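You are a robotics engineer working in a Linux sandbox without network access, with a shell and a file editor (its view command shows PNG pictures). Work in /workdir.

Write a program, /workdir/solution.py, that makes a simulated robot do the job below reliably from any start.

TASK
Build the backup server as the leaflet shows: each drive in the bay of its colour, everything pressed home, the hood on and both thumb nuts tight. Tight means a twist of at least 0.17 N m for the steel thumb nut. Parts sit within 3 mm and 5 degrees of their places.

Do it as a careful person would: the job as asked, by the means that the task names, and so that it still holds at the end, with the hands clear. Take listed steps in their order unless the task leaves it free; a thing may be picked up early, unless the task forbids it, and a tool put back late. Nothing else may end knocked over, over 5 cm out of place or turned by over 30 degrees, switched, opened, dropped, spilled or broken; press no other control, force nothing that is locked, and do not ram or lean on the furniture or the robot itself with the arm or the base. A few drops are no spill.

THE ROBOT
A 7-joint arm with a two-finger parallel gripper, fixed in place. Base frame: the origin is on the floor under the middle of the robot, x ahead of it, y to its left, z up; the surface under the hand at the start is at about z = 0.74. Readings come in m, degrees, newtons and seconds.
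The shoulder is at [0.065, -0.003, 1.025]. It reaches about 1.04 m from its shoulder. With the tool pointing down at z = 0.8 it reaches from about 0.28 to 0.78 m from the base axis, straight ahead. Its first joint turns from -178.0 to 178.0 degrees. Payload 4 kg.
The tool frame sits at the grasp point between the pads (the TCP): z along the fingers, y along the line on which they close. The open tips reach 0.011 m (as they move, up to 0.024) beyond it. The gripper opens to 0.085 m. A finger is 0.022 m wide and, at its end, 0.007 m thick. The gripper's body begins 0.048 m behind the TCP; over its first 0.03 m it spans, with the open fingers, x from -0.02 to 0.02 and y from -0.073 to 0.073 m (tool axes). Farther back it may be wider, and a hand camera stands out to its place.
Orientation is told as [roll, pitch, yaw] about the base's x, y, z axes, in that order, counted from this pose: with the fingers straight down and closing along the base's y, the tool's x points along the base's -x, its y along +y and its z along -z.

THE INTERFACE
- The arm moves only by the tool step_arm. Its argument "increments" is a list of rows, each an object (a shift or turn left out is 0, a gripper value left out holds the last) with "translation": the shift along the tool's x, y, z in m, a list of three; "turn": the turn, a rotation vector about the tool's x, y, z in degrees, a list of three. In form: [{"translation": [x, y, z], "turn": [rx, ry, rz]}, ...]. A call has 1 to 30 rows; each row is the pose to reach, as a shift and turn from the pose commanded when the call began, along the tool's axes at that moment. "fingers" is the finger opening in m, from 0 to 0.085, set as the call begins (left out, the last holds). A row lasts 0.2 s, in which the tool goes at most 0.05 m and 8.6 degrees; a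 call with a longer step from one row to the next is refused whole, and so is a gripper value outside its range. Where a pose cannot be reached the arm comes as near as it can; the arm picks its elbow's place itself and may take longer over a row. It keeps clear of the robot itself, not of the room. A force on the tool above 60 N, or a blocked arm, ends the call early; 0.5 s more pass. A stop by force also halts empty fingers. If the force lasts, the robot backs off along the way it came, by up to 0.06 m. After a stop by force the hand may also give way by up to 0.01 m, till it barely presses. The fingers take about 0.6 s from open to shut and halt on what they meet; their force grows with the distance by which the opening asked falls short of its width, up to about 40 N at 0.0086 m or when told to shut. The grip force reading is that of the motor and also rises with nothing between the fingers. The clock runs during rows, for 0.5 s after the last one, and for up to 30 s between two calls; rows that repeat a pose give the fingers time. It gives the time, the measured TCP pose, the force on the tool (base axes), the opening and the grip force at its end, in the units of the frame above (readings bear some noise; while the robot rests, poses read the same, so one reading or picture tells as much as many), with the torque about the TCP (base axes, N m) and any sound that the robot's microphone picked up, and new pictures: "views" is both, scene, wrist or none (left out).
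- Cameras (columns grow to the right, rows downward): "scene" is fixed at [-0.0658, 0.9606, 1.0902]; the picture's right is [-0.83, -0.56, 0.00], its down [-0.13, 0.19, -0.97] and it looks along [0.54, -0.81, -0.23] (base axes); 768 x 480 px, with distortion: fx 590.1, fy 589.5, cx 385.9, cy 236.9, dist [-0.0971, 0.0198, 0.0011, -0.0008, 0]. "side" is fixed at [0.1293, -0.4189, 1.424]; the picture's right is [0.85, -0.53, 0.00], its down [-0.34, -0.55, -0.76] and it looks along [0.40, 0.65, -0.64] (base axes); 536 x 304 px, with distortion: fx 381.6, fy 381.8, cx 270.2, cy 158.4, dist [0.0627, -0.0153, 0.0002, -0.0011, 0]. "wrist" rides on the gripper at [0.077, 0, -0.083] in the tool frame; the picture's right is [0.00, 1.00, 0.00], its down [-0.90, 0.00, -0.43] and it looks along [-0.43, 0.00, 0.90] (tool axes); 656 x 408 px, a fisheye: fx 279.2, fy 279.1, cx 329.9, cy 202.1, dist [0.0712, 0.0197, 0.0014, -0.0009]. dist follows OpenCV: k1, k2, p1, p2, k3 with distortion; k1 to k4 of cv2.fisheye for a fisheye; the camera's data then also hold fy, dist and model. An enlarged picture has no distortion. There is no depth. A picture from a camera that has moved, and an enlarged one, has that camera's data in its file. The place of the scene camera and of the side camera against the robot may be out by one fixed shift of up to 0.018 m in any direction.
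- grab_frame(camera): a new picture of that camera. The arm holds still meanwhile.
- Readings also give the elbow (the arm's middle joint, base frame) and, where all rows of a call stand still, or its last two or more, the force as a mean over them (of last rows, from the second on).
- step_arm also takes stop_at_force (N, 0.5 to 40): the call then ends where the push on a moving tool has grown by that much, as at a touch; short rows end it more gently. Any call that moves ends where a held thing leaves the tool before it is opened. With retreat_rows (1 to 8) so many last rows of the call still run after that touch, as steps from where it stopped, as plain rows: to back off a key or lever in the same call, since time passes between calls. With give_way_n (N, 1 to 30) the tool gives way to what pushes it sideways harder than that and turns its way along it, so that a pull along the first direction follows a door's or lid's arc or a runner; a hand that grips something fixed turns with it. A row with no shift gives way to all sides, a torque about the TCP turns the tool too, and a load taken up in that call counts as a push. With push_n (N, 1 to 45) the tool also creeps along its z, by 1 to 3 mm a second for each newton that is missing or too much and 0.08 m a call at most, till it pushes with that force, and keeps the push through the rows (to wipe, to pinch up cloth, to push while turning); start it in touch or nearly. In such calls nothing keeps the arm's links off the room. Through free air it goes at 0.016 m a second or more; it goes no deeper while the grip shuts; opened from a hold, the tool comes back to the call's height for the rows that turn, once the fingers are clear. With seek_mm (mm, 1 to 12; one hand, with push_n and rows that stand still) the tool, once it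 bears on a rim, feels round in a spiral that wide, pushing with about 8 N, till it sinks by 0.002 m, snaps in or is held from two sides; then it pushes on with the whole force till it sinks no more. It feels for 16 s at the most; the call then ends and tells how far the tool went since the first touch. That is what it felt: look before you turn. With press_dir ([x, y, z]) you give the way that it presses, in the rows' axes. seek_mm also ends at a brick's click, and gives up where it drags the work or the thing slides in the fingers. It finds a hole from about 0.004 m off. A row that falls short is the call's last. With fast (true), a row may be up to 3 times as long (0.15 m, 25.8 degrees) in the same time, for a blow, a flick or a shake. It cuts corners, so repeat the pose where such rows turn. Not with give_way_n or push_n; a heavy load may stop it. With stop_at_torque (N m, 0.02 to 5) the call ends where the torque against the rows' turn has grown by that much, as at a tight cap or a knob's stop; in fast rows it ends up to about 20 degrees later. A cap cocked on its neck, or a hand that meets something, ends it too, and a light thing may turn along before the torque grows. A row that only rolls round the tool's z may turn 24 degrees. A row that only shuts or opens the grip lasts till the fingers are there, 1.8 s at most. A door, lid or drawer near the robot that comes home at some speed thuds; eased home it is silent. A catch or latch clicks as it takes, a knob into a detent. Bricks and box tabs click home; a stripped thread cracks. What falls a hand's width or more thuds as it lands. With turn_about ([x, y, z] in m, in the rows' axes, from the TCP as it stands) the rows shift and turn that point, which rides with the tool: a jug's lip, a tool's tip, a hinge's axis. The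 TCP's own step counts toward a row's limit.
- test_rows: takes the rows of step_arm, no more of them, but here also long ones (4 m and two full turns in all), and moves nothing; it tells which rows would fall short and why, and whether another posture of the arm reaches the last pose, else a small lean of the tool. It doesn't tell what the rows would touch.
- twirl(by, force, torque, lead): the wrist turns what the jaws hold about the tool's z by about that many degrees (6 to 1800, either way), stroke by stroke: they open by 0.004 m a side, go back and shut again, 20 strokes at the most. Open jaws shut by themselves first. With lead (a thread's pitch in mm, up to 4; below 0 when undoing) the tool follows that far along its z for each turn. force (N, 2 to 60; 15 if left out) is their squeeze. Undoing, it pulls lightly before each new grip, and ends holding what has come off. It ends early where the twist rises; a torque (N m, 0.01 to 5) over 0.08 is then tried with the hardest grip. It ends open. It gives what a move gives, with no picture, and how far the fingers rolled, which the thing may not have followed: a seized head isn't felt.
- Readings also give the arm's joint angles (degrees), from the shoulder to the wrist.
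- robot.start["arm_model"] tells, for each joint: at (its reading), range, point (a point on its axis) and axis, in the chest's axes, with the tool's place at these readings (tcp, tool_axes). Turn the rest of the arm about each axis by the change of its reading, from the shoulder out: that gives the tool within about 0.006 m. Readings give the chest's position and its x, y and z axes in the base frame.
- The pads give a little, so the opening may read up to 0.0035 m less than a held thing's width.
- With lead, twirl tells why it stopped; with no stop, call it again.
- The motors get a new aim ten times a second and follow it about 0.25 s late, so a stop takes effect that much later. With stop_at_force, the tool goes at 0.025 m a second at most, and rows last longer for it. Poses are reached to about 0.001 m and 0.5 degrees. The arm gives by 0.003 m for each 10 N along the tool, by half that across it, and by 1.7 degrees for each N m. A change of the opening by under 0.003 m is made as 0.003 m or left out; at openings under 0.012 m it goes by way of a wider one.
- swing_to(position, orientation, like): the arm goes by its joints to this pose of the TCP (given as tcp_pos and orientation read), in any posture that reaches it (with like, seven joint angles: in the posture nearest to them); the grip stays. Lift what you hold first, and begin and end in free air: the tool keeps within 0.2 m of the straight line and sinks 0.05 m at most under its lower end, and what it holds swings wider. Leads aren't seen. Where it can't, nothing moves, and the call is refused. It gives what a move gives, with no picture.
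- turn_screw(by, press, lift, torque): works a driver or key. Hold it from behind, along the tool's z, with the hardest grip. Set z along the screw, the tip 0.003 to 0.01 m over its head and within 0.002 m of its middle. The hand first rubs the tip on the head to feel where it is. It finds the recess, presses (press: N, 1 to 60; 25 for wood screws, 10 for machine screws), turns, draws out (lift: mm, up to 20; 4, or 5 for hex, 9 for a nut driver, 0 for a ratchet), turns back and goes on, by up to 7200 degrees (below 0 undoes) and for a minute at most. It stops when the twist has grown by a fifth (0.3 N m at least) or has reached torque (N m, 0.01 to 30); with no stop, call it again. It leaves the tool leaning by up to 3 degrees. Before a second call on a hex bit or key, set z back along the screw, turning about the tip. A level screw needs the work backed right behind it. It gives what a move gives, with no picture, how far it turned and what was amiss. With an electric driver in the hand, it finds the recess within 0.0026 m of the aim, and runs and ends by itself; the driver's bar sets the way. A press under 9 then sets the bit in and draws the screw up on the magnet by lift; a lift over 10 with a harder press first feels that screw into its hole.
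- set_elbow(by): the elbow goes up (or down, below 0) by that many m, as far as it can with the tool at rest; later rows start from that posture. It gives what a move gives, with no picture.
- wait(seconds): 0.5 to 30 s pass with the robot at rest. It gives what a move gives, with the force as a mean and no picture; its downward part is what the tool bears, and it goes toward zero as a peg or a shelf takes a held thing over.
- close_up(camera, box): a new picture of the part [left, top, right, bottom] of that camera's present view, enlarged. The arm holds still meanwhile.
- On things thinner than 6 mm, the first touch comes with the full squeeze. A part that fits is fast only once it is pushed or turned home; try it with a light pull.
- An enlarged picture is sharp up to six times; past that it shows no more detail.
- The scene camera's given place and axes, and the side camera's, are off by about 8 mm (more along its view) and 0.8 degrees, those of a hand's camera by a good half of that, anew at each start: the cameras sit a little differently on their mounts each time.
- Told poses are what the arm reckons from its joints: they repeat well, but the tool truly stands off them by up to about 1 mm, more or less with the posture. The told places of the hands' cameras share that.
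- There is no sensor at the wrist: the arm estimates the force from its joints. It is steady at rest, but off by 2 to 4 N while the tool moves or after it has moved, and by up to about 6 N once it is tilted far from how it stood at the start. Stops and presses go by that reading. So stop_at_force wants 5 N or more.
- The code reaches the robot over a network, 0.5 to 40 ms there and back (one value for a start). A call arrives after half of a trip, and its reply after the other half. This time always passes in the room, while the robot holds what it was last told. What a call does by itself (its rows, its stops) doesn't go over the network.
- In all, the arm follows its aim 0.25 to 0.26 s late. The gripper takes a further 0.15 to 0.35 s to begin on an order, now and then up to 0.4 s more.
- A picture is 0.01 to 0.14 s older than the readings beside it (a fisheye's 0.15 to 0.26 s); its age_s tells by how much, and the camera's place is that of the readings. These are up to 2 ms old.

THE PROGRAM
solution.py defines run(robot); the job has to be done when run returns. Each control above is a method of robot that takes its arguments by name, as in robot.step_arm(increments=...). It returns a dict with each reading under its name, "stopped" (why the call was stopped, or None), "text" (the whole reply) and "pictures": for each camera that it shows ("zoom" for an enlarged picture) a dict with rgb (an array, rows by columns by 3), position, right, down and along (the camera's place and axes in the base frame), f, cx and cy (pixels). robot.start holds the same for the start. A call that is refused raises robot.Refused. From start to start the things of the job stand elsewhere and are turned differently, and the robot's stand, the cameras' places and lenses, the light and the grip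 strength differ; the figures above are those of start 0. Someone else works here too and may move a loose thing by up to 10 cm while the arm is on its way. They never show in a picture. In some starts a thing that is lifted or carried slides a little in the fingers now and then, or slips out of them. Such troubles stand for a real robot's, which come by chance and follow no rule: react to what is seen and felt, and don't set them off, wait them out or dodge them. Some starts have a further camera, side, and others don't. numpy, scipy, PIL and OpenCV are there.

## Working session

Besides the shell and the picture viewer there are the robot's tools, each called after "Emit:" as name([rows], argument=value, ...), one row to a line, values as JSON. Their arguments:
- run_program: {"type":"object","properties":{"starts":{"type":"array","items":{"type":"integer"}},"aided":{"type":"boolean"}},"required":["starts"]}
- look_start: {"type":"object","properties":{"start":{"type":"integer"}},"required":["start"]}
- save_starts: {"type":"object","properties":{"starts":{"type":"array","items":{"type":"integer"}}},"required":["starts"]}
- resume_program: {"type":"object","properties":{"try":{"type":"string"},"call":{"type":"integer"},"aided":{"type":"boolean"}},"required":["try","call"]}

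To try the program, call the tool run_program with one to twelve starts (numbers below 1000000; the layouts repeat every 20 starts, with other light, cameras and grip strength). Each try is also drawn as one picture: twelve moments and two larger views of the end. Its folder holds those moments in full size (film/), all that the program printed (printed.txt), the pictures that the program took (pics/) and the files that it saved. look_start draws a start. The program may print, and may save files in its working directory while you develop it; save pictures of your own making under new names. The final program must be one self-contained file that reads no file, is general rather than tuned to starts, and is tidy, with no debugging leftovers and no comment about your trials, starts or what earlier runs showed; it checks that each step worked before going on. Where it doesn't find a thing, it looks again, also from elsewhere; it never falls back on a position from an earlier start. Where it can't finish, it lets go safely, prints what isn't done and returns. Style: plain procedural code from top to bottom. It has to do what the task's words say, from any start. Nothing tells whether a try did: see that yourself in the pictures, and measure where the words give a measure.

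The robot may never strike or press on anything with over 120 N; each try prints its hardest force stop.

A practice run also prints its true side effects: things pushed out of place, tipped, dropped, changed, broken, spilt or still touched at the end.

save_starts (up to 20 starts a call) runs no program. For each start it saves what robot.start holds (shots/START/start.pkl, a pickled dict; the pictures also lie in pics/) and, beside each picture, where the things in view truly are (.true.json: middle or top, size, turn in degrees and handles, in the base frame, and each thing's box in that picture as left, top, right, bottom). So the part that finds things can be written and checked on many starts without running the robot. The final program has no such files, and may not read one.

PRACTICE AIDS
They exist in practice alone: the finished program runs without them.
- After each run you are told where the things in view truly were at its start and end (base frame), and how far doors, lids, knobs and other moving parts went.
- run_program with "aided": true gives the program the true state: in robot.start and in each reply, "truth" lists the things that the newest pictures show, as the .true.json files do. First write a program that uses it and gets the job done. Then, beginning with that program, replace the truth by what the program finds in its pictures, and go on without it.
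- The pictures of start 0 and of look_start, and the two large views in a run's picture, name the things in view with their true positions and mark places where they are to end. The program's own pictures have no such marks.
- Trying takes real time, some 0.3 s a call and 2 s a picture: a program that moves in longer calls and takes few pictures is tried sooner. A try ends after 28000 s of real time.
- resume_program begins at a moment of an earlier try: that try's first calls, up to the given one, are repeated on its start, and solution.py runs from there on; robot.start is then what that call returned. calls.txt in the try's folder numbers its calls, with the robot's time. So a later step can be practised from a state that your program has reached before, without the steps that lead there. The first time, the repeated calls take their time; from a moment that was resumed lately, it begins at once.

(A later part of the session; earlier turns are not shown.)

```bash
cd /workdir && cat src/g_plan.py
```

```text
# ---------------------------------------------------------------- choosing grasps

def pad_area(kind, tool, width):
    """How many square millimetres of a pad bear on the part, or on a nut's flat; the tool is given in the part's frame."""
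    pad = np.stack(np.meshgrid(np.arange(-10.5, 11), [0], -np.arange(0.5, 30)), -1).reshape(-1, 3) * MM + UP * tip_reach(width)
    face = boxes(np.eye(4), [NUT_FLAT]) if kind == 'nut' and abs(tool[2, 1]) < 0.5 else part_boxes(kind, np.eye(4))
    return np.sum((np.abs(carry(tool, pad) - face[0][0][:3, 3]) < face[0][1]).all(1))


def grips(kind, frame):
    """Ways to hold a part that stands or lies at that pose: (cost, the tool in the part's frame, width).

    A thin part may also be held by its edges, with the pads set off so that they miss whatever it stands against."""
    size, depth = size_of(kind), KINDS[kind]['depth'] * MM
    leans = (0, 7, -7, 15, -15, 22, -22, 30, -30, 38, -38, 45, -45, 52, -52, 60, -60, 75, -75, 90, -90, 105, -105, 135, -135, 180)
    aside_and_round = [(0, 0), (0, 90), (0, -90)]
    aside_and_round += [(side * (0.0125 - min(size[:2]) / 2), 0) for side in (-1, 1) if 'holder' in KINDS[kind]]
    if kind == 'hood':
        aside_and_round = [(offset, 0) for offset in (0, 0.01, -0.01, 0.02, -0.02)]
        aside_and_round += [(0, roll) for roll in (15, -15, 25, -25, 38, -38)]
    yaws = np.arange(0, 360, 15) + np.degrees(np.arctan2(frame[2, 1], frame[2, 0])) if kind == 'nut' else range(0, 360, 90)
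    for yaw, lean, (offset, roll) in itertools.product(yaws, leans, aside_and_round):
        axes = tool_axes(yaw) @ turn([roll, 0, 0]) @ turn([0, lean, 0])
        slope = angle(frame[:3, :3] @ axes[:, 2], -UP)
        width = size[0] - 0.6 * MM if kind == 'nut' and not roll else np.abs(axes[:, 1]) @ size
        if slope > 62 or width > 0.076 or abs(roll) == 90 and abs(lean) > (0 if kind == 'nut' else 38):
            continue
        if offset and kind != 'hood' and (abs(lean) > 15 or width < min(size[:2]) + MM):
            continue
        for short in (0, 0.2, 0.4):
            if axes[2, 2] < -0.45:
                tips = UP * (size[2] / 2 - (0.6 - short) * depth) + axes[:, 2] * 0.4 * depth + tool_axes(yaw)[:, 0] * offset
            else:
                thickness = np.min(size / (np.abs(axes[:, 2]) + 1e-6))
                tips = axes[:, 2] * (min(thickness, max(depth, 0.017)) * (1 - short) - thickness / 2)
            tool = pose(tips - axes[:, 2] * tip_reach(width), axes)
            over = lowest_point(hand_boxes(frame @ tool, width)[:4]) - ground_under(frame[:3, 3])
            tool = shifted(tool, frame[2, :3] * max(1.2 * MM - over, 0))
            area = pad_area(kind, tool, width)
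            if area >= (32 if kind == 'nut' else 6):
                across = 0.3 if kind == 'sink' and yaw % 180 else 20 * (width - min(size[:2])) * (kind != 'nut')
                cost = slope / 40 + 60 * abs(offset) + abs(roll) / 10 * (kind == 'hood') + 2 * short + across + 30 / area
                yield cost, tool, width


def room_for(name, frame, grip, fixed, gaps, least=0.5 * MM):
    """How far to open the fingers beyond the part to come down on it at that pose, and what that costs; or None."""
    _, grasp, width = grip
    tool, body = frame @ grasp, part_boxes(world['parts'][name]['kind'], frame)
    joints = joints_for(tool)
    if joints is None or joints_for(shifted(tool, UP * 0.045)) is None:
        return None
    options = []
    for gap in gaps:
        hand = hand_boxes(tool, width + 2 * gap) + hand_boxes(tool, width)[:4]
        room = min(clearance(hand, fixed + body[1:], way_out(tool) * 0.12), clearance(hand[4:-4], body[:1]))
        if room > least:
            cost = max(4 - room / MM, 0) / 3 + (gaps[0] - gap) * 60 + max(abs(joints[6]) - 90, 0) / 300
            options.append((cost, width + 2 * gap))
        if room > 4 * MM:
            break
    return min(options, default=None)


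def takeable(name, frame, least):
    """The grips with which the hand can take the part at that pose: (cost, grip, opening), the simplest first."""
    part, fixed = world['parts'][name], obstacles([name])
    options = []
    for grip in grips(part['kind'], frame):
        room = room_for(name, frame, grip, fixed, [gap * MM for gap in (7, 4.5, 2.5)], least)
        if room:
            tool = frame @ grip[1]
            refusals = sum(abs(tool[:3, 1] @ other[:3, 1]) > 0.8 and apart(tool, other)[0] < 0.02 for other in part['refused'])
            jaws = boxes(tool, [((0, 0, tip_reach(grip[2]) / MM - 19), (22, room[1] / MM, 38))])
            options.append((grip[0] + room[0] + 2 * refusals + 4 * (clearance(jaws, fixed) < 0), grip, room[1]))
    return sorted(options, key=lambda option: option[0])


def entry_height(name):
    """How far over its seat a part is when it meets its slot or stud."""
    if name == 'hood':
        return STUD_TOP * MM - HOOD_SEAT * MM + standing_height('hood')
    return (STUD_TOP + 7.5 - NUT_SEAT if name in STUDS else SLOTS[name][4] - FLOOR) * MM


def rim_height(name):
    """How far over its seat a part is held up if it misses its way in."""
    return (STUD_TOP - HOOD_TOP + 3) * MM if name == 'hood' else entry_height(name)


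def hover_over(name, goal, held, seated):
    """The tool's pose with the part just over its goal."""
    return within_reach(shifted(goal, UP * (0.013 + (entry_height(name) if seated else 0.018))) @ inverse(held))


def best_move(name, frame, options, place, seated=False):
    """The simplest of these grips that takes the part from that pose to the place: (grip, opening, its turn there); or None."""
    kind, fixed = world['parts'][name]['kind'], obstacles([name])
    moves = []
    for (cost, grip, opening), (k, twist) in itertools.product(options, enumerate(symmetries(kind))):
        goal = place @ pose(axes=twist)
        slope = angle((goal @ grip[1])[:3, 2], -UP)
        upset = kind in ('memory', 'stick', 'filter', 'drive') and k > 0 and frame[2, 2] > 0.8
        askew = abs(grip[1][2, 1]) > 0.01
        if slope < 63 and not (seated and askew):
            moves.append((cost + 3 * upset + slope / 80 + apart(goal, frame)[1] / 600, grip, opening, twist))
    best, least, dead_ends = None, np.inf, 0
    for cost, grip, opening, twist in sorted(moves, key=lambda move: move[0]):
        if cost >= least or dead_ends > 8:
            break
        goal, held = place @ pose(axes=twist), inverse(grip[1])
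        room = room_for(name, goal if seated else shifted(goal, UP * 2 * MM), grip, fixed, [3 * MM, 2 * MM])
        height = entry_height(name) + 0.015 if seated else 0
        if room and cost + room[0] < least and joints_for(shifted(goal @ grip[1], UP * height)) is not None:
            if route(shifted(frame @ grip[1], UP * 0.03), hover_over(name, goal, held, seated), (name, held, grip[2])):
                best, least = (grip, opening, twist), cost + room[0]
            else:
                dead_ends += 1
    return best


def toppled(kind, frame):
    """0 for an upright part, 1 for one on its narrow side, 2 on its broad side, 3 if it is upside down."""
    if abs(frame[2, 2]) > 0.8:
        return 0 if frame[2, 2] > 0 else 3
    return 2 if np.abs(frame[2, :2]).argmax() == size_of(kind)[:2].argmin() else 1


def resting_places(name, frame):
    """Places to put a part down for a new grip: empty holders, then free spots, the most upright first."""
    kind = world['parts'][name]['kind']
    others, fixed = loose_boxes([name]), obstacles([name])[2:]
    places = [stand for stand_kind, stand in sorted(world['stands'], key=lambda stand: apart(stand[1], frame)[0])
              if stand_kind == kind and clearance(part_boxes(kind, stand), others) > 3 * MM]
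    spots = [carry(world['board'], (x, y, 0)) for x in np.arange(-0.11, 0.1, 0.025) for y in np.arange(-0.36, 0.37, 0.025)]
    spots.sort(key=lambda spot: np.linalg.norm(spot - frame[:3, 3]) + np.linalg.norm(spot - world['base'][:3, 3]))
    thin, now = size_of(kind)[:2].argmin(), toppled(kind, frame)
    ways = [np.eye(3), laid_flat(frame, 1 - thin)[:3, :3], laid_flat(frame, thin)[:3, :3], turn([180, 0, 0])]
    usable = [kind in ('sink', 'fan', 'hood', 'nut'), now == 1 or now and kind == 'stick', now > 0, now == 3]
    for axes in itertools.compress(ways, usable):
        used = []
        for spot, yaw in itertools.product(spots, range(0, 360, 45)):
            if len(used) < 40 and all(yaw != other[1] or np.linalg.norm(spot - other[0]) > 0.06 for other in used):
                place = pose(spot, turn(UP * yaw) @ axes)
                place = shifted(place, UP * (spot[2] - lowest_point(part_boxes(kind, place))))
                if clearance(part_boxes(kind, place), fixed) > (0.012 if kind == 'hood' else 0.03):
                    used.append((spot, yaw))
                    places.append(place)
    return places


def plan_move(name, frame):
    """A grip and a goal for the part at that pose: its seat (None), or else a place from which it gets there.

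    From place to place it gets ever more upright. If need be, the hand may brush things as it takes the part,
    and a fallen part from which no way leads on is just put somewhere else."""
    part = world['parts'][name]
    places = functools.cache(lambda: resting_places(name, frame))
    leads_on = functools.cache(lambda k: first_move(places()[k], toppled(part['kind'], places()[k]), 0.5 * MM))

    def first_move(start, limit, least, anywhere=False):
        options = takeable(name, start, least)
        move = best_move(name, start, options, seat_of(name), seated=True)
        if move or not options:
            return move and (*move, None)
        for k, place in enumerate(places()):
            suits = apart(place, start)[0] > 0.05 if anywhere else toppled(part['kind'], place) < limit and leads_on(k)
            if suits and (move := best_move(name, start, options, place)):
                return (*move, place)
        return None
    move = first_move(frame, 4, 0.5 * MM) or first_move(frame, 4, -4.5 * MM)
    return move or (first_move(frame, 4, -4.5 * MM, anywhere=True) if part['handled'] else None)
```

```bash
cd /workdir && cat src/h_job.py
```

```text
# ---------------------------------------------------------------- picking and placing

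def top_of(name):
    part = world['parts'][name]
    return part['pose'][2, 3] + np.abs(part['pose'][2, :3]) @ size_of(part['kind']) / 2


def holding(width):
    return max(width - 5 * MM, 1.5 * MM) < world['reading']['grip_width'] < width + 3 * MM


def let_go():
    """Opens the fingers just clear of whatever is between them and leaves upward."""
    set_fingers(world['reading']['grip_width'] + 6 * MM)
    rise(0.04, way_out(world['tool']), stop_at_force=12)


def lifts_freely(name):
    """Lifts the load a little. One that pulls back by more than its weight sticks in its slot and is pressed home instead."""
    start = world['tool']
    rise(0.012, stop_at_force=15)
    if name not in SLOTS or world['reading']['contact_force'][2] > -8:
        return True
    slide(start, stop_at_force=20)
    for force in (18, 40, 2):
        press(force, give_way_n=2)
    return False


def still_there(name):
    """A last look from just over a part; less will do where a new search has found it at the same place."""
    part = world['parts'][name]
    view = snapshot(part['pose'][:3, 3], 0.025 + max(size_of(part['kind'])) / 2)
    edges, cover = model_of(part['kind'])[0], known_boxes([name])
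    found, share = fit_edges([view], edges, part['pose'], np.array([0.7 * MM] * 3 + [0.4] * 3), cover, (1.2 * MM, 0.7 * MM))
    again = np.linalg.norm(part['pose'][:3, 3] - part['checked']) < 3 * MM
    part['checked'] = part['pose'][:3, 3]
    return (share + 1.5 * balance([view], found, edges, cover)) / 2 > (0.3 if again else DOUBTFUL)


def pick_up(name, grip, opening):
    """Takes the part and lifts it a little; returns the load, or None with the hand clear."""
    part = world['parts'][name]
    _, grasp, width = grip
    tool = part['pose'] @ grasp
    way = way_out(tool)
    height = np.clip(top_of(name) + 0.022 - lowest_point(hand_boxes(tool, opening)), 0.03, 0.06)
    set_fingers(opening)
    if travel(within_reach(shifted(tool, way * height))):
        rise(0.03)
        part['pose'] = None
        return None
    if not still_there(name):
        return None
    if slide(tool, stop_at_force=9) and apart(world['tool'], tool)[0] > 2.5 * MM:
        part['refused'].append(tool)
        rise(0.05, way)
        return None
    if top_of(name) - ground_under(part['pose'][:3, 3]) < 8 * MM:
        set_fingers(width + 5 * MM)
        press(4, rows=8)
    set_fingers(0)
    part.update(handled=True, fast=False, presses=0)
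    held = pose((inverse(world['tool']) @ part['pose'])[:3, 3] * [1, 0, 1], inverse(grasp)[:3, :3])
    at_seat = np.linalg.norm((part['pose'] - seat_of(name))[:2, 3]) < 0.012
    if not holding(width) or at_seat and not lifts_freely(name) or rise(0.03, stop_at_force=20) or not holding(width):
        let_go()
        return None
    return name, held, width


def set_down(load, goal):
    """Carries the load to a resting place and lowers it till it bears; False if it didn't get there."""
    name, held, width = load
    hover = hover_over(name, goal, held, False)
    travel(hover, load)
    if apart(world['tool'], hover)[0] > 0.025 or not holding(width):
        return False
    down = shifted(goal, -UP * MM) @ inverse(held)
    for force in (6, 8, 10):
        if holding(width) and apart(world['tool'], down)[0] > 4 * MM:
            slide(down, stride=0.004, stop_at_force=force)
    return holding(width)


def bring_over_seat(load, twist):
    """Carries the load to just over its seat and looks where the base now stands; False if it didn't get there."""
    name, held, width = load
    for _ in range(3):
        goal = seat_of(name) @ pose(axes=twist)
        hover = hover_over(name, goal, held, True)
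        stop = travel(hover, load)
        if stop == 'no way there' or not holding(width):
            return False
        if stop:
            rise(0.015, stop_at_force=15)
        if apart(world['tool'], hover)[0] > 0.04:
            continue
        view = snapshot(carry(world['base'], (0, 0, 0.05)), 0.13) if name == 'hood' else snapshot(goal[:3, 3] + UP * 0.02, 0.09)
        follow_base([view], loose_boxes([name], opaque=True) + part_boxes(world['parts'][name]['kind'], world['tool'] @ held)[:3])
        if np.linalg.norm((seat_of(name) - goal)[:3, 3]) < 5 * MM:
            return holding(width)
    return False


def insert(load, twist):
    """Lowers the load into its slot or onto its studs, feels for the way in where it catches, and presses it home.

    False if it stays on the rim or leaves the hand."""
    name, held, width = load
    part = world['parts'][name]
    goal = seat_of(name) @ pose(axes=twist)
    world['snapped'] = False

    def height():
        return (world['tool'] @ held)[2, 3] - goal[2, 3]
    for spiral in (0, 4, 9) if part['kind'] in ('fan', 'filter') else (4, 9):
        if not slide(shifted(goal, UP * (entry_height(name) + 5 * MM)) @ inverse(held), stop_at_force=12):
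            slide(goal @ inverse(held), stride=0.004, stop_at_force=7)
        if spiral and holding(width) and (height() > rim_height(name) - 3 * MM or name in STUDS):
            press(8, seek_mm=spiral)
        if holding(width) and name not in STUDS:
            press(18, give_way_n=2)
        if holding(width) and name not in STUDS and height() < 0.013 and not world['snapped']:
            press(40, give_way_n=2)
        if not holding(width):
            return False
        press(2, rows=6, give_way_n=2)
        part['fast'] = world['snapped'] if KINDS[part['kind']].get('latch') else name not in STUDS and abs(height()) < 3 * MM
        if part['fast'] or height() < rim_height(name) - 3 * MM or not lifts_freely(name):
            return True
    return False


def move_part(name, grip, opening, twist, place):
    """Takes a part from where it is to its seat, or to a place for a better grip; puts it back if it can't."""
    part = world['parts'][name]
    origin = part['pose']
    load = pick_up(name, grip, opening)
    part['misses'] = part['misses'] + 1 if load is None else 0
    if load is None:
        return
    placed = bring_over_seat(load, twist) and insert(load, twist) if place is None else set_down(load, place @ pose(axes=twist))
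    if not placed and holding(load[2]) and not set_down(load, origin) and holding(load[2]):
        rise(TABLE_Z - lowest_point(moving_boxes(world['tool'], load, slid=False)), stop_at_force=6)
    end = world['tool'] @ load[1]
    fallen = shifted(end, UP * (ground_under(end[:3, 3]) + standing_height(part['kind']) - end[2, 3]))
    part['pose'] = end if holding(load[2]) else fallen if apart(fallen, origin)[0] > 0.07 else origin
    let_go()
    if place is None and not placed:
        follow_base(look_round(name, seat_of(name), 0.14), loose_boxes(opaque=True))


# ---------------------------------------------------------------- making parts fast

def check_seat(name):
    """Looks at the base and at a part that should be in its seat; False if the part isn't clearly seen there."""
    part = world['parts'][name]
    if part['pose'] is None or np.linalg.norm((part['pose'] - seat_of(name))[:2, 3]) > 0.012:
        return False
    views = look_round(name, seat_of(name), 0.1)
    base = follow_base(views, loose_boxes(opaque=True)) if len(views) == 2 else None
    if base is None:
        return False
    seen = base @ inverse(world['base'])
    guess = shifted(seen @ seat_of(name), UP * 2 * MM)
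    leeway = leeways(1, 3, 0.5 if part['fast'] else 1.5, 8 if name in STUDS else 1)
    found, sureness = closest_fit(views, name, guess[None], leeway)
    if sureness < (DOUBTFUL if part['fast'] else SURE):
        return False
    part['pose'] = inverse(seen) @ right_way_up(views, name, found)
    return height_in_seat(name) is not None


def height_in_seat(name):
    """How high a part stands over its seat; None if it is not well in its slot or on its stud."""
    part, seat = world['parts'][name], seat_of(name)
    offset = (part['pose'] - seat)[:3, 3]
    askew, highest = apart(nearest_twin(part['kind'], part['pose'], seat), seat)[1] > 4.5, max(rim_height(name) - 4 * MM, 5 * MM)
    if name in STUDS:
        askew, highest = angle(part['pose'][:3, 2], UP) > 10, 0.012
    return None if askew or np.hypot(*offset[:2]) > 2.8 * MM or not -3 * MM < offset[2] < highest else offset[2]


def pressing_pose(name):
    """The tool's pose with the tips of the shut fingers on top of a seated part; None if there is no room."""
    seat, fixed = seat_of(name), obstacles([name])
    top = seat[:3, 3] + UP * size_of(world['parts'][name]['kind'])[2] / 2
    for lean, spin in itertools.product((0, 10, -10, 20, -20, 30, -30, 40, -40), (180, 90, 270, 0)):
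        axes = tool_axes(tilt_and_yaw(seat[:3, :3])[1] + spin) @ turn([0, lean, 0])
        tool = pose(top - axes[:, 2] * tip_reach(0) + axes[:, 0] * 0.011 * np.sign(np.round(axes[2, 0], 2)), axes)
        hand = hand_boxes(shifted(tool, -UP * 5 * MM), 0)
        if joints_for(shifted(tool, UP * 0.012)) is not None and clearance(hand, fixed, UP * 0.1) > 3 * MM:
            return tool
    return None


def press_on_top(name, height):
    """Presses a part home from above, slowly, and feels whether it is down. A latch that stays silent is tried twice."""
    part, tool = world['parts'][name], pressing_pose(name)
    latch = KINDS[part['kind']].get('latch')
    set_fingers(0)
    world['snapped'] = False
    if tool is None or travel(within_reach(shifted(tool, UP * (height + 0.012)))):
        return rise(0.03)
    if slide(shifted(tool, -UP * 0.016), stride=0.002, stop_at_force=40):
        press(8, rows=5)
    down = abs((world['tool'] - tool)[2, 3]) < 3 * MM
    if down and latch and not (part['fast'] or world['snapped']):
        press(45)
        rise(-4 * MM, hold=3)
        press(2, rows=6)
    part['fast'] = part['fast'] or world['snapped'] or down and (not latch or part['presses'] > 1)
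    rise(0.03)


def tighten(name, height):
    """Runs a nut down its stud until the twist has risen.

    A hand that must lean to reach the nut creeps off it, so it turns a little at a time and is set back in between."""
    part = world['parts'][name]
    spot = np.append(seat_of(name)[:2, 3], top_of(name) - 8 * MM)
    inward = unit(np.cross(UP, spot - world['shoulder']))
    yaw = np.degrees(np.arctan2(*(spot - world['shoulder'])[1::-1])) + 180
    for lean in np.arange(0, 15, 0.5):
        axes = tool_axes(yaw, -inward * lean)
        tool = pose(spot - axes[:, 2] * tip_reach(0.0235), axes)
        if joints_for(tool) is not None:
            break
    set_fingers(0.036)
    stop = travel(within_reach(shifted(tool, UP * 0.02))) or slide(tool, stop_at_force=9)
    amount = 100 if lean else 900
    for turned in range(amount, 3601, amount):
        stop = stop or take_reading(world['robot'].twirl(by=amount, force=15, torque=TWIST, lead=PITCH / MM))['stopped']
        if lean and not stop:
            slide(shifted(tool, -UP * min(turned / 360 * PITCH, height)), fingers=0.036)
    part['fast'] = bool(stop) and 'torque asked for' in stop
    set_fingers(0.036)
    rise(0.04, stop_at_force=12)


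def install(name):
    """Brings a part home, whatever happens to it on the way, or stops where that can't be done for now."""
    part, stuck = world['parts'][name], 0
    for _ in range(14):
        if stuck == 3 or not check_seat(name) and not locate(name):
            return
        height, frame = height_in_seat(name), part['pose']
        if height is not None and part['fast'] and height < min(2 + part['presses'], 5) * MM:
            part.update(home=True, pose=seat_of(name))
            return
        if height is not None and part['presses'] < 4:
            part['presses'] += 1
            (tighten if name in STUDS else press_on_top)(name, height)
        elif move := plan_move(name, frame):
            move_part(name, *move)
        else:
            stuck += 1
            take_stock()
            part['pose'] = frame


def run(robot):
    wake_up(robot)
    if not find_base():
        print('Not done: the server base was not found.')
        return
    take_stock()
    for step in STEPS:
        # A part that others of its step hem in gets another turn after them.
        for name, _, _ in step * 2:
            if not world['parts'][name]['home']:
                install(name)
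        if not all(world['parts'][name]['home'] for name, _, _ in step):
            break
    rise(0.05)
    left = [name for name, part in world['parts'].items() if not part['home']]
    print('Not done: ' + ', '.join(left) + '.' if left else 'The server is built.')
```

```bash
cd /workdir && cat dev/t_drop2.py; cat src/y_shim.py; cat build.sh final.sh; awk 'length>130{print FILENAME": "FNR}' src/[a-h]_*.py
```

```text
# ---- drop test: each part is let fall once, somewhere on its real route
_bring = bring_over_seat
DEV['dropped'] = set()
DROP = set(DROP_KINDS)
def bring_over_seat(load, twist):
    name, held, width = load
    chance = np.random.default_rng(int(world['tool'][0, 3] * 1e6) % 100000)
    if name in DEV['dropped'] or chance.random() > DROP_KINDS.get(world['parts'][name]['kind'], 0):
        DEV['dropped'].add(name)
        return _bring(load, twist)
    DEV['dropped'].add(name)
    legs = route(world['tool'], hover_over(name, seat_of(name) @ pose(axes=twist), held, True), load)
    path = legs[0] + legs[1]
    count = 1 + int(chance.random() ** 1.3 * (len(path) - 1))
    follow(path[:count], hold=0)
    set_fingers(width + 0.012); set_fingers(0)
    log('=== DROPPED', name, 'source' if count <= 4 else 'seat', _f(world['tool'] @ held))
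    return False
_install2 = install
def install(name):
    start = DEV['calls']
    class Enough(Exception): pass
    global inspect
    keep = inspect
    def limited(n, f):
        if DEV['calls'] - start > 190: raise Enough()
        return keep(n, f)
    inspect = limited
    try:
        _install2(name)
    except Enough:
        log('=== FAILED (gave up)', name); _save()
    inspect = keep
    return name != 'red drive' or all(p['home'] for n, p in world['parts'].items() if p['kind'] not in ('hood', 'nut'))


# ---- development shim
import builtins, pickle, time, traceback, sys
_log = open('log.txt', 'a')
_t0 = time.time()
DEV = dict(calls=0, truth={}, views=[], last=None)
np.set_printoptions(suppress=True, linewidth=250, precision=1)
def log(*a):
    builtins.print('[%d %.0fs]' % (DEV['calls'], time.time() - _t0), *a, file=_log, flush=True)
def print(*a):
    log('PRINT', *a); builtins.print(*a)
_KNOWN = ('clock','tcp_pos','orientation','contact_force','torque','grip_width','gripper_force','joint angles','elbow','chest','joints allow','mean force','stopped','stops so')
def _f(T):
    if T is None: return 'None'
    t, y = tilt_and_yaw(T[:3, :3] if T[2, 2] > -.3 else T[:3, :3] @ TOOL_DOWN); return '%s y%.1f t%s' % (T[:3, 3] * 1000, y, t[:2])
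class Spy:
    def __init__(self, robot):
        self._r = robot; self.Refused = robot.Refused; self.start = robot.start
        DEV['truth0'] = robot.start.get('truth')
    def __getattr__(self, name):
        f = getattr(self._r, name)
        def call(**kw):
            r = f(**kw); DEV['calls'] += 1
            if r.get('truth') is not None and (r.get('pictures') or name == 'close_up'): DEV['last'] = r['truth']
            if 'tcp_pos' in r and name != 'close_up':
                o = ' '.join('%s=%s' % (k[:7], round(float(v), 4) if k != 'increments' else len(v)) for k, v in kw.items() if k not in ('like', 'position', 'orientation', 'press_dir', 'views'))
                log('  ', name[:5], o, 't%.0f' % r['clock'], np.array(r['tcp_pos']) * 1000, r['orientation'], 'F', r['contact_force'], 'w%.1f' % (r['grip_width'] * 1000), 'J', np.round(r['joint angles']).astype(int).tolist(),
                    (r['stopped'] or '')[:70], [l[:160] for l in r['text'].split('\n') if l and not l.startswith(_KNOWN)] or '')
            return r
        return call
_snapshot = snapshot
def _state():
    return pickle.loads(pickle.dumps({k: x for k, x in world.items() if k not in ('robot', 'reading', 'lens')}))
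def snapshot(*a, **k):
    v = _snapshot(*a, **k)
    v['call'] = DEV['calls']; v['truth'] = DEV['last']
    fr = sys._getframe(1); tag = []
    while fr and len(tag) < 4:
        tag.append(fr.f_code.co_name); fr = fr.f_back
    DEV['views'].append(dict({k: x for k, x in v.items() if k != 'rgb'}, tag=tag, args=a, state=_state()))
    log('   PIC', len(DEV['views']) - 1, tag[:3])
    return v
_NAMES = {'fan': 'cooling fan', 'filter': 'dust filter', 'hood': 'clear server hood', 'memory': 'memory module', 'sink': 'heat sink', 'stick': 'boot stick', 'nut': 'steel thumb nut'}
def _true(name, T):
    if T is None or not DEV['last']: return ''
    k = 'base' if name == 'base' else world['parts'][name]['kind']
    ts = [t for t in DEV['last'] if t['name'] == _NAMES.get(k, 'server base' if k == 'base' else name.replace(' ', ' disk '))]
    if not ts: return 'TRUE unseen'
    p = carry(T, (0, 0, {'hood': -.0705, 'base': .075}.get(k, 0)))
    t = min(ts, key=lambda t: np.linalg.norm(p - t['centre']))
    return 'ERR %s dyaw %.1f tilt %.0f/%s' % ((p - t['centre']) * 1000, (tilt_and_yaw(T[:3, :3])[1] - t['yaw']) % 180 - 90, angle(T[:3, 2], UP), t['tilt'])
def _wrap(fn, show):
    g = globals()[fn]
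    def w(*a, **k):
        t = time.process_time(); r = g(*a, **k)
        log(fn.upper(), show(a, r), '(%.0fs)' % (time.process_time() - t) if time.process_time() - t > 3 else ''); return r
    globals()[fn] = w
_wrap('recognise', lambda a, r: '%s %.2f %s %s' % (a[1], r[1], _f(r[0]), _true(a[1], r[0])))
_wrap('closest_fit', lambda a, r: ' . %s n%d %.2f %s' % (a[1], len(a[2]), r[1], _true(a[1], r[0])))
_wrap('follow_base', lambda a, r: '%s %s' % (_f(r), _true('base', r)))
_wrap('take_stock', lambda a, r: ' '.join('%s:%s' % (n[:6], None if p['pose'] is None else (p['pose'][:2, 3] * 1000).astype(int)) for n, p in world['parts'].items() if not p['home']) + ' stands %d' % len(world['stands']))
_wrap('find_base', lambda a, r: '%s %s %s' % (r, _f(world['base']), world['mount_error'] * [1e3, 1e3, 1e3, 1, 1, 1]))
_wrap('still_there', lambda a, r: '%s %s %s' % (a[0], r, _true(a[0], world['parts'][a[0]]['pose'])))
_wrap('pick_up', lambda a, r: '%s %s' % (a[0], 'FAILED' if r is None else 'ok'))
_wrap('press_on_top', lambda a, r: '%s %s' % (a[0], world['parts'][a[0]]['fast']))
_wrap('check_seat', lambda a, r: '%s %s %s' % (a[0], r, '' if not r else 'h %.1f %s' % (height_in_seat(a[0]) * 1e3, _true(a[0], world['parts'][a[0]]['pose']))))
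_wrap('tighten', lambda a, r: '%s %s' % (a[0], world['parts'][a[0]]['fast']))
_wrap('bring_over_seat', lambda a, r: '%s %s %s' % (a[0][0], r or 'FAILED', _true(a[0][0], world['tool'] @ a[0][1])))
_wrap('set_down', lambda a, r: '%s %s' % (a[0][0], r or 'FAILED'))
_wrap('insert', lambda a, r: '%s %s fast %s %s' % (a[0][0], r or 'FAILED', world['parts'][a[0][0]]['fast'], (world['tool'] @ a[0][1] - seat_of(a[0][0]))[:3, 3] * 1000))
_plan_move = plan_move
def plan_move(name, frame):
    t = time.process_time(); r = _plan_move(name, frame)
    log('PLAN', name, r and ('cost %.1f' % r[0][0], _f(frame @ r[0][1]), 'w %.0f open %.0f' % (r[0][2] * 1e3, r[1] * 1e3), 'twist %.0f' % np.linalg.norm(turn_vector(r[2])), _f(r[3])), '%.0fs' % (time.process_time() - t))
    return r
_install = install
def install(name):
    log('=== INSTALL', name); DEV.setdefault('marks', {})[name] = (DEV['calls'], _state())
    _install(name); r = world['parts'][name]['home']; log('=== DONE' if r else '=== FAILED', name)
    _save(); return r
def _save(): pickle.dump(dict(views=DEV['views'], truth0=DEV['truth0'], marks=DEV.get('marks')), open('views.pkl', 'wb'))
_run = run
def run(robot):
    try:
        _run(Spy(robot))
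    except Exception:
        log(traceback.format_exc()); raise
    finally:
        _save()
    log('END')
#!/bin/sh
cd /workdir; cat src/[a-m]_*.py $1 src/y_shim.py > solution.py
#!/bin/sh
cd /workdir && cat src/[a-m]_*.py > solution.py
```

```bash
cd /workdir && cat src/a_kit.py src/b_move.py
```

```text
"""Builds the backup server in the order of its leaflet.

The hand camera is calibrated on the server base and every part is found by matching its
model to the pictures. Each part is then gripped, pressed or screwed home and checked in
its seat; one that has moved or fallen is looked for again.

Lengths are in metres unless a table says mm, angles in degrees; poses are 4 x 4 matrices.
"""
import functools
import itertools

import cv2
import numpy as np
from scipy.optimize import least_squares
from scipy.spatial.transform import Rotation

MM = 0.001
UP = np.array([0.0, 0.0, 1.0])
TOOL_DOWN = np.diag([-1.0, 1.0, -1.0])
TABLE_Z = 0.74
OVER_ALL = TABLE_Z + 0.17  # higher than any part of the kit
CERTAIN, SURE, DOUBTFUL = 0.97, 0.72, 0.55  # how well a model has to fit the pictures
PITCH, TWIST = 1 * MM, 0.25  # of the studs' thread, and in N m for the thumb nuts

# The server in mm, from the middle of its foot: x along the bays, y across them, z up.
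# Slots: middle x, y, outer length x, y, height of the rim, wall.
SLOTS = {
    'near memory': (-58, 52, 11.2, 75.2, 38, 2),
    'far memory': (-31, 52, 11.2, 75.2, 38, 2),
    'boot stick': (-50, -90, 9.6, 17.2, 42, 1.7),
    'heat sink': (-45, -30, 47.2, 47.2, 35.5, 2),
    'fan': (18, -70, 67.2, 27.2, 48, 2),
    'filter': (18, -101, 67.2, 13.2, 48, 2),
    'blue drive': (28, -34, 77.2, 22.2, 58, 2),
    'green drive': (28, -1, 77.2, 22.2, 58, 2),
    'yellow drive': (28, 32, 77.2, 22.2, 58, 2),
    'orange drive': (28, 65, 77.2, 22.2, 58, 2),
    'red drive': (28, 98, 77.2, 22.2, 58, 2),
}
STUDS = {'near nut': (-60, 105), 'far nut': (60, -105)}
FLOOR, STUD_TOP, HOOD_TOP, HOOD_SEAT, NUT_SEAT = 30.0, 150.0, 140.0, 161.5, 148.0
BOARD_SIZE = (330.0, 830.0, 8.0)

# Parts in mm, as they stand in the server. The hood is reckoned from the bar of its handle.
# size: of what is gripped; blunt: how much smaller its rounded edges make it look;
# depth: how far the fingertips go below its top; holder: size of the wooden holder that
# it may stand in; latch: it snaps when pressed home; bare: a height at which its broad
# faces show plain paint, while as far below the middle they bear a label or contacts.
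KINDS = {
    'memory': dict(size=(4, 68, 30), blunt=0.6, depth=14, holder=(14, 79, 8), latch=True, bare=13),
    'stick': dict(size=(9, 18, 44), blunt=0.6, depth=17, holder=(18, 27, 12), latch=True),
    'sink': dict(size=(40, 40, 32), depth=19, latch=True),
    'fan': dict(size=(60, 20, 60), blunt=0.4, depth=24, holder=(70, 30, 10)),
    'filter': dict(size=(60, 6, 75), depth=20, holder=(70, 16, 15)),
    'drive': dict(size=(70, 15, 100), blunt=0.3, depth=25, holder=(80, 25, 18), latch=True, bare=35),
    'hood': dict(size=(16, 100, 13), blunt=1.5, depth=19),
    'nut': dict(size=(24, 24, 15), depth=10),
    'fan holder': dict(size=(70, 30, 10)),
}
HOOD_LEGS = [((0, y, -15.5), (12, 12, 18)) for y in (-42, 42)]
HOOD_BODY = ((0, 0, -84.5), (154, 244, 126))
NUT_FLAT = ((0, 0, 2), (7, 7, 11))
FINS = np.linspace(-19.4, 19.4, 9)

PAINTS = {'red': (130, 30, 30), 'orange': (150, 75, 25), 'yellow': (150, 120, 30), 'green': (40, 100, 50),
          'blue': (35, 60, 130), 'white': (140, 140, 140)}

# Colours against the board's: logarithms of red / green, blue / green and brightness.
SHADES = [('board', -0.03, 0.05, 0.2), ('board', -0.03, 0.03, -0.5), ('wood', 0.33, -0.45, 0.5), ('wood', 0.36, -0.47, -0.3),
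          ('black', 0.17, -0.14, -0.65), ('black', 0.12, -0.1, -1.4), ('steel', 0.18, -0.17, 0.5), ('steel', 0.17, -0.15, 1.2),
          ('dark green', -0.25, -0.35, -0.3), ('green', -0.5, -0.72, 0.0), ('red', 1.23, -0.26, -0.1),
          ('orange', 0.77, -0.93, 0.1), ('yellow', 0.34, -1.2, 0.3), ('blue', -0.23, 0.42, 0.0), ('purple', 0.53, 0.45, 0.0),
          ('other', -0.8, -0.15, -0.2), ('other', 0.7, -0.5, -0.2)]

# The leaflet's steps and their parts: name, kind, colour.
STEPS = [
    [('far memory', 'memory', 'dark green'), ('near memory', 'memory', 'dark green')],
    [('boot stick', 'stick', 'purple'), ('heat sink', 'sink', 'steel')],
    [('fan', 'fan', 'black'), ('filter', 'filter', 'steel')],
    [(colour + ' drive', 'drive', colour) for colour in ('blue', 'green', 'yellow', 'orange', 'red')],
    [('hood', 'hood', 'black')],
    [('near nut', 'nut', 'steel'), ('far nut', 'nut', 'steel')],
]

# What the program knows: the last reading, the camera's mount, the base, the board, the parts.
world = {}


# ---------------------------------------------------------------- poses and boxes

def turn(vector):
    """Rotation matrix of a rotation vector in degrees."""
    return Rotation.from_rotvec(np.asarray(vector, float), degrees=True).as_matrix()


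def turn_vector(matrix):
    return Rotation.from_matrix(matrix).as_rotvec(degrees=True)


def pose(place=(0, 0, 0), axes=np.eye(3)):
    result = np.eye(4)
    result[:3, :3], result[:3, 3] = axes, place
    return result


def inverse(frame):
    return pose(-frame[:3, :3].T @ frame[:3, 3], frame[:3, :3].T)


def shifted(frame, shift):
    return pose(frame[:3, 3] + shift, frame[:3, :3])


def nudged(frame, change):
    """The frame shifted by change[:3] and turned by change[3:] degrees, along its own axes."""
    return frame @ pose(change[:3], turn(change[3:]))


def carry(frame, points):
    return np.asarray(points) @ frame[:3, :3].T + frame[:3, 3]


def unit(vector):
    return vector / (np.linalg.norm(vector, axis=-1, keepdims=True) + 1e-12)


def angle(a, b):
    return np.degrees(np.arccos(np.clip(np.sum(unit(a) * unit(b), axis=-1), -1, 1)))


def apart(a, b):
    """Distance and angle between two poses."""
    return np.linalg.norm(a[:3, 3] - b[:3, 3]), np.linalg.norm(turn_vector(a[:3, :3].T @ b[:3, :3]))


def tilt_and_yaw(axes):
    """Splits a rotation into a turn about the vertical and a tilt that follows it."""
    tilt = unit(np.cross(UP, axes[:, 2]) + [1e-9, 0, 0]) * angle(UP, axes[:, 2])
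    level = turn(-tilt) @ axes
    return tilt, np.degrees(np.arctan2(level[1, 0], level[0, 0]))


def levelled(frame):
    return pose(frame[:3, 3], turn(UP * tilt_and_yaw(frame[:3, :3])[1]))


def laid_flat(frame, axis=None):
    """The pose turned so that one of its axes, by default the steepest, is vertical."""
    axis = np.abs(frame[2, :3]).argmax() if axis is None else axis
    upper = frame[:3, axis] * np.copysign(1, frame[2, axis])
    return pose(frame[:3, 3], turn(unit(np.cross(upper, UP)) * angle(upper, UP)) @ frame[:3, :3])


def boxes(frame, shapes):
    """Boxes as (pose, half sizes) from (middle, size) in mm."""
    return [(frame @ pose(np.multiply(middle, MM)), np.multiply(size, MM / 2)) for middle, size in shapes]


def stack(solids):
    return np.array([frame for frame, _ in solids]), np.array([half for _, half in solids])


def clearance(movers, fixed, sweep=np.zeros(3)):
    """Least gap between two sets of boxes while the first is swept along a line; below 0 they meet."""
    (frames_a, half_a), (frames_b, half_b) = stack(movers), stack(fixed)
    offset = frames_b[None, :, :3, 3] - frames_a[:, None, :3, 3] - sweep / 2
    spans_a = np.abs(frames_a[:, :3, :3] * half_a[:, None]).sum(2) + np.abs(sweep) / 2
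    spans_b = np.abs(frames_b[:, :3, :3] * half_b[:, None]).sum(2)
    i, j = np.nonzero((np.abs(offset) - spans_a[:, None] - spans_b[None]).max(2) < 0.04)
    if len(i) == 0:
        return 0.04
    a, b = frames_a[i, :3, :3].transpose(0, 2, 1), frames_b[j, :3, :3].transpose(0, 2, 1)
    crossed = np.cross(a[:, :, None], b[:, None]).reshape(-1, 9, 3)
    axes = np.concatenate([a, b, crossed, np.cross(a, sweep), np.cross(b, sweep)], axis=1)
    usable = np.linalg.norm(axes, axis=2) > 1e-5
    axes = unit(axes)
    gaps = (np.abs(axes @ offset[i, j, :, None]) - np.abs(axes @ a.transpose(0, 2, 1)) @ half_a[i, :, None]
            - np.abs(axes @ b.transpose(0, 2, 1)) @ half_b[j, :, None])[..., 0] - np.abs(axes @ sweep) / 2
    return min(np.where(usable, gaps, -1).max(1).min(), 0.04)


def hidden(eye, points, solids):
    """Which points are covered by a box, seen from the eye."""
    if not solids:
        return np.zeros(len(points), bool)
    frames, half = stack(solids)
    start = np.einsum('bj,bjk->bk', eye - frames[:, :3, 3], frames[:, :3, :3])[:, None]
    ray = (points - eye) @ frames[:, :3, :3] + 1e-12
    near, far = (-half[:, None] - start) / ray, (half[:, None] - start) / ray
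    enter, leave = np.minimum(near, far).max(2), np.maximum(near, far).min(2)
    return ((enter < leave) & (enter > 0) & (enter < 0.99)).any(0)


# ---------------------------------------------------------------- models of the hand and the kit

def tip_reach(opening):
    """How far the fingertips stand beyond the TCP."""
    return np.sqrt(0.0575 ** 2 - (opening / 2 - 0.0055) ** 2) - 0.033


def hand_boxes(tool, opening):
    """Four boxes for the fingers, then their links, the body and the cameras."""
    gap, tip = opening / 2 / MM, tip_reach(opening) / MM
    widest = 62 + 0.3 * gap
    spans = [(-11, 11, side * gap, side * (gap + thick), tip - back, tip - front)
             for side in (-1, 1) for thick, back, front in ((7, 5, 0), (13.5, 38, 5))]
    spans += [(-14, 14, -gap - 33, gap + 33, tip - 58, tip - 38),
              (-20, 20, -min(gap + 48, widest), min(gap + 48, widest), tip - 75, tip - 58),
              (-20, 20, -widest, widest, -100, tip - 75), (-38, 38, -38, 38, -330, -100),
              (-54, -20, -17, 17, -120, -82), (55, 97, -20, 20, -120, -84), (32, 77, -42, 42, -162, -120)]
    spans = np.reshape(spans, (-1, 3, 2))
    return boxes(tool, zip(spans.mean(2), np.ptp(spans, axis=2)))


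def size_of(kind):
    return np.multiply(KINDS[kind]['size'], MM)


def part_boxes(kind, frame):
    shapes = [((0, 0, 0), KINDS[kind]['size'])]
    return boxes(frame, shapes + (HOOD_LEGS + [HOOD_BODY] if kind == 'hood' else []))


def lowest_point(solids):
    return min(frame[2, 3] - np.abs(frame[2, :3]) @ half for frame, half in solids)


def standing_height(kind):
    """Height of a part's origin over what it stands on."""
    return -lowest_point(part_boxes(kind, np.eye(4)))


def seat_of(name):
    """Where a part belongs, given where the base now stands."""
    if name == 'hood':
        place = (0, 0, HOOD_SEAT)
    elif name in STUDS:
        place = (*STUDS[name], NUT_SEAT)
    else:
        place = (*SLOTS[name][:2], FLOOR + KINDS[world['parts'][name]['kind']]['size'][2] / 2)
    return world['base'] @ pose(np.multiply(place, MM))


def base_boxes():
    shapes = [((0, 0, 10), (162, 252, 20)), ((0, 0, 25), (148, 238, 10))]
    shapes += [((x, y, (FLOOR + top) / 2), (lx, ly, top - FLOOR)) for x, y, lx, ly, top, _ in SLOTS.values()]
    shapes += [((x, y, (FLOOR + STUD_TOP) / 2), (10, 10, STUD_TOP - FLOOR)) for x, y in STUDS.values()]
    return boxes(world['base'], shapes)


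def loose_boxes(without=(), opaque=False):
    """Boxes of the parts whose places are known."""
    solids = []
    for name, part in world['parts'].items():
        if part['pose'] is not None and name not in without:
            shapes = part_boxes(part['kind'], part['pose'])
            solids += shapes[:3] if opaque else shapes
    return solids


def holder_boxes():
    solids = []
    for kind, frame in world['stands']:
        size = KINDS[kind]['holder']
        solids += boxes(shifted(frame, -UP * standing_height(kind)), [((0, 0, size[2] / 2), size)])
    return solids


def leaflet_boxes():
    return boxes(world['board'] @ pose((0.175, 0, -0.008), turn([0, -55, 0])), [((170, 0, -20), (340, 420, 40))])


def airspace():
    """A box that reaches over everything on the table."""
    return [(pose((0.6, 0, TABLE_Z)), np.array([1.0, 1.2, OVER_ALL - TABLE_Z]))]


def obstacles(without=()):
    """Everything that the hand has to keep off, including the leaflet and whatever lies beyond the board's ends."""
    if world['base'] is None:
        return [(shifted(frame, UP * 0.09), half) for frame, half in airspace()]
    board = world['board']
    ground = boxes(board, [((0, 0, -1.5 - BOARD_SIZE[2] / 2), BOARD_SIZE), ((0, 0, -29.5), (2000, 2400, 40)),
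                           ((150, 660, 30), (400, 400, 80)), ((150, -660, 30), (400, 400, 80))])
    return ground + leaflet_boxes() + base_boxes() + holder_boxes() + loose_boxes(without)


# ---------------------------------------------------------------- moving the arm

def take_reading(reply):
    world['reading'] = reply
    world['snapped'] |= any('heard' in line and 'snap' in line for line in reply['text'].splitlines())
    axes = Rotation.from_euler('xyz', reply['orientation'], degrees=True).as_matrix() @ TOOL_DOWN
    world['tool'] = pose(reply['tcp_pos'], axes)
    return reply


def tool_axes(yaw, tilt=np.zeros(3)):
    return turn(tilt) @ turn(UP * yaw) @ TOOL_DOWN


def wrist_of(tool):
    """The wrist's place, from the shoulder."""
    return tool[:3, 3] - world['links'][2] * tool[:3, 2] - world['shoulder']


def joints_for(tool, slack=0):
    """Joint angles that put the tool there with the elbow up, or None if a joint would near its limit."""
    upper, fore, _ = world['links']
    wrist = wrist_of(tool)
    span = np.linalg.norm(wrist)
    if not 0.27 < span <= world['reach'] + 1e-6 or np.hypot(*wrist[:2]) < 0.14:
        return None
    hinge = unit(np.cross(UP, wrist))
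    lift = np.degrees(np.arccos((upper ** 2 + span ** 2 - fore ** 2) / (2 * upper * span)))
    upper_arm = turn(-hinge * lift) @ wrist / span
    forearm = unit(wrist - upper * upper_arm)
    bend = unit(np.cross(forearm, tool[:3, 2]))
    joints = np.array([
        np.degrees(np.arctan2(wrist[1], wrist[0])), angle(UP, upper_arm), 0, angle(upper_arm, forearm),
        np.degrees(np.arctan2(np.cross(bend, hinge) @ forearm, bend @ hinge)), angle(forearm, tool[:3, 2]),
        np.degrees(np.arctan2(np.cross(bend, tool[:3, 1]) @ tool[:3, 2], -bend @ tool[:3, 1]))])
    beyond = max(abs(joints[4]) - 110, 18 - joints[5], joints[5] - 110, abs(joints[6]) - 165)
    return joints if beyond < slack else None


def within_reach(tool):
    """The pose, drawn in level toward the shoulder if it lies too far out."""
    wrist = wrist_of(tool)
    out = np.hypot(*wrist[:2])
    room = np.sqrt(max(world['reach'] ** 2 - wrist[2] ** 2, 0.01))
    return shifted(tool, -np.append(wrist[:2], 0) * max(0, 1 - room / out))


def follow(path, hold=1, **options):
    """Runs through the poses, one to a row, and stays at the last one for some more rows."""
    if 'fingers' in options:
        world['opening'] = options['fingers']
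    path = list(path) + [path[-1]] * hold
    origin = world['tool']
    for first in range(0, len(path), 30):
        steps = [inverse(origin) @ frame for frame in path[first:first + 30]]
        rows = [{'translation': step[:3, 3].tolist(), 'turn': turn_vector(step[:3, :3]).tolist()} for step in steps]
        try:
            reply = take_reading(world['robot'].step_arm(increments=rows, **options))
        except world['robot'].Refused:
            return 'refused'
        origin = path[first + len(rows) - 1]
        if reply['stopped'] or 'short by' in reply['text']:
            return reply['stopped'] or 'out of reach'
    return None


def between(start, end, stride=0.04, lead=pose(axes=TOOL_DOWN), laps=0):
    """Poses from start to end; the frame `lead`, which rides with the tool, goes straight and tilts least."""
    a, b = start @ lead, end @ lead
    (tilt_a, yaw_a), (tilt_b, yaw_b) = tilt_and_yaw(a[:3, :3]), tilt_and_yaw(b[:3, :3])
    swing = (yaw_b - yaw_a + 180) % 360 - 180
    swing -= 360 * laps * np.sign(swing)
    rotation = abs(swing) + np.linalg.norm(tilt_b - tilt_a)
    length = np.linalg.norm(b[:3, 3] - a[:3, 3]) + np.radians(rotation) * np.linalg.norm(lead[:3, 3])
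    count = int(max(length / stride, rotation / 8)) + 1
    return [pose(a[:3, 3] + (b[:3, 3] - a[:3, 3]) * t, turn(tilt_a + (tilt_b - tilt_a) * t) @ turn(UP * (yaw_a + swing * t)))
            @ inverse(lead) for t in np.arange(1, count + 1) / count]


def slide(goal, stride=0.02, hold=1, **options):
    """A straight move; returns why it stopped early, or None."""
    return follow(between(world['tool'], goal, stride), hold, **options)


def set_fingers(opening):
    return follow([world['tool']], hold=1, fingers=float(np.clip(opening, 0, 0.085)))


def moving_boxes(tool, load=None, slid=True):
    """The hand and its load, both where it was gripped and where it may have slid down to.

    A load is (the part's name, its pose in the tool's frame, its width)."""
    if load is None:
        return hand_boxes(tool, max(world['opening'], world['reading']['grip_width']))
    name, held, width = load
    kind = world['parts'][name]['kind']
    lower = part_boxes(kind, shifted(tool @ held, -UP * 0.8 * KINDS[kind]['depth'] * MM))
    return hand_boxes(tool, width) + part_boxes(kind, tool @ held) + lower * slid


def route(start, goal, load=None):
    """A path up and across, and one down, that are in reach and keep off everything known; or None."""
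    fixed = obstacles(without=load[:1] if load else ())
    lead = load[1] if load and load[0] == 'hood' else pose(axes=TOOL_DOWN)
    heights = [lowest_point(moving_boxes(frame, load, slid=False)) for frame in (start, goal)]
    ends = [clearance(moving_boxes(frame, load), fixed) for frame in (start, goal)]
    place = (start @ lead)[:3, 3] * [1, 1, 0]
    draws = (0.08, 0) if load and load[0] == 'hood' and np.linalg.norm(place) > 0.82 else (0,)
    choices = itertools.product((0.015, 0.006), np.arange(0, 0.14, 0.02), (0, 0.12, -0.12), (0, 1), draws)
    for margin, higher, inward, laps, draw in choices:
        level = max(*heights, OVER_ALL + MM) + higher
        over = [shifted(frame, UP * (level - height if higher or height < OVER_ALL else 0))
                for frame, height in zip((start, goal), heights)]
        over[0] = shifted(over[0], -unit(place) * draw)
        across = between(*over, lead=lead, laps=laps)
        outward = unit((over[0][:3, 3] + over[1][:3, 3]) * [1, 1, 0])
        bow = np.sin(np.linspace(0, np.pi, len(across) + 1)[1:]) * inward
        across = [shifted(frame, -outward * amount) for frame, amount in zip(across, bow)]
        if min(lowest_point(moving_boxes(frame, load, slid=False)) for frame in across) < OVER_ALL:
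            continue
        legs = [(between(start, over[0]), min(ends[0] - MM, margin)), (across, margin),
                (between(over[1], goal), min(ends[1] - MM, margin))]
        path = [(within_reach(frame), need) for frames, need in legs for frame in frames]
        if path_is_free(start, path, load, fixed):
            frames, split = [frame for frame, _ in path], len(legs[0][0]) + len(across)
            return frames[:split], frames[split:]
    return None


def path_is_free(start, path, load, fixed):
    last, roll = start, None
    for frame, _ in path:
        joints = joints_for(frame, slack=6)
        if joints is None or apart(last, frame)[0] > 0.049 or roll is not None and abs(joints[6] - roll) > 60:
            return False
        last, roll = frame, joints[6]
    before = [start] + [frame for frame, _ in path]
    return all(clearance(moving_boxes(frame, load), fixed, last[:3, 3] - frame[:3, 3]) >= need
               for last, (frame, need) in zip(before, path))


def travel(goal, load=None, **options):
    """Moves to the goal, feeling its way once it is down among the things, and all the way with the heavy hood.

    Returns why it did not get there, or None."""
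    legs = route(world['tool'], goal, load)
    if legs is None:
        return 'no way there'
    if load and load[0] == 'hood':
        return follow(legs[0] + legs[1], stop_at_force=15)
    low = [frame for frame in legs[1] if lowest_point(moving_boxes(frame, load)) < OVER_ALL]
    stop = follow(legs[0] + legs[1][:len(legs[1]) - len(low)], hold=1 if low else 2, **options)
    return stop or (follow(low, stop_at_force=12) if low else None)


def way_out(tool):
    """The steepest way up that leads along the pads."""
    return unit(UP - tool[:3, 1] * tool[2, 1])


def rise(height, way=UP, **options):
    """Goes straight up, as far as the arm reaches."""
    path = between(world['tool'], shifted(world['tool'], way * height), 0.015)
    return follow([within_reach(frame) for frame in path], **options)


def press(force, rows=10, **options):
    """Pushes straight down."""
    down = world['tool'][:3, :3].T @ -UP
    return follow([world['tool']] * rows, hold=0, push_n=force, press_dir=down.tolist(), **options)


def go_home():
    """Goes to free air over the table and there, by the joints, to the posture with the elbow up."""
    home = pose((0.45, 0.15, 1.15), tool_axes(190))
    if world['base'] is None or travel(home):
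        rise(max(home[2, 3] - world['tool'][2, 3], 0))
    angles = Rotation.from_matrix(home[:3, :3] @ TOOL_DOWN).as_euler('xyz', degrees=True)
    try:
        take_reading(world['robot'].swing_to(position=home[:3, 3].tolist(), orientation=angles.tolist(),
                                             like=joints_for(home).tolist()))
    except world['robot'].Refused:
        travel(home)
```

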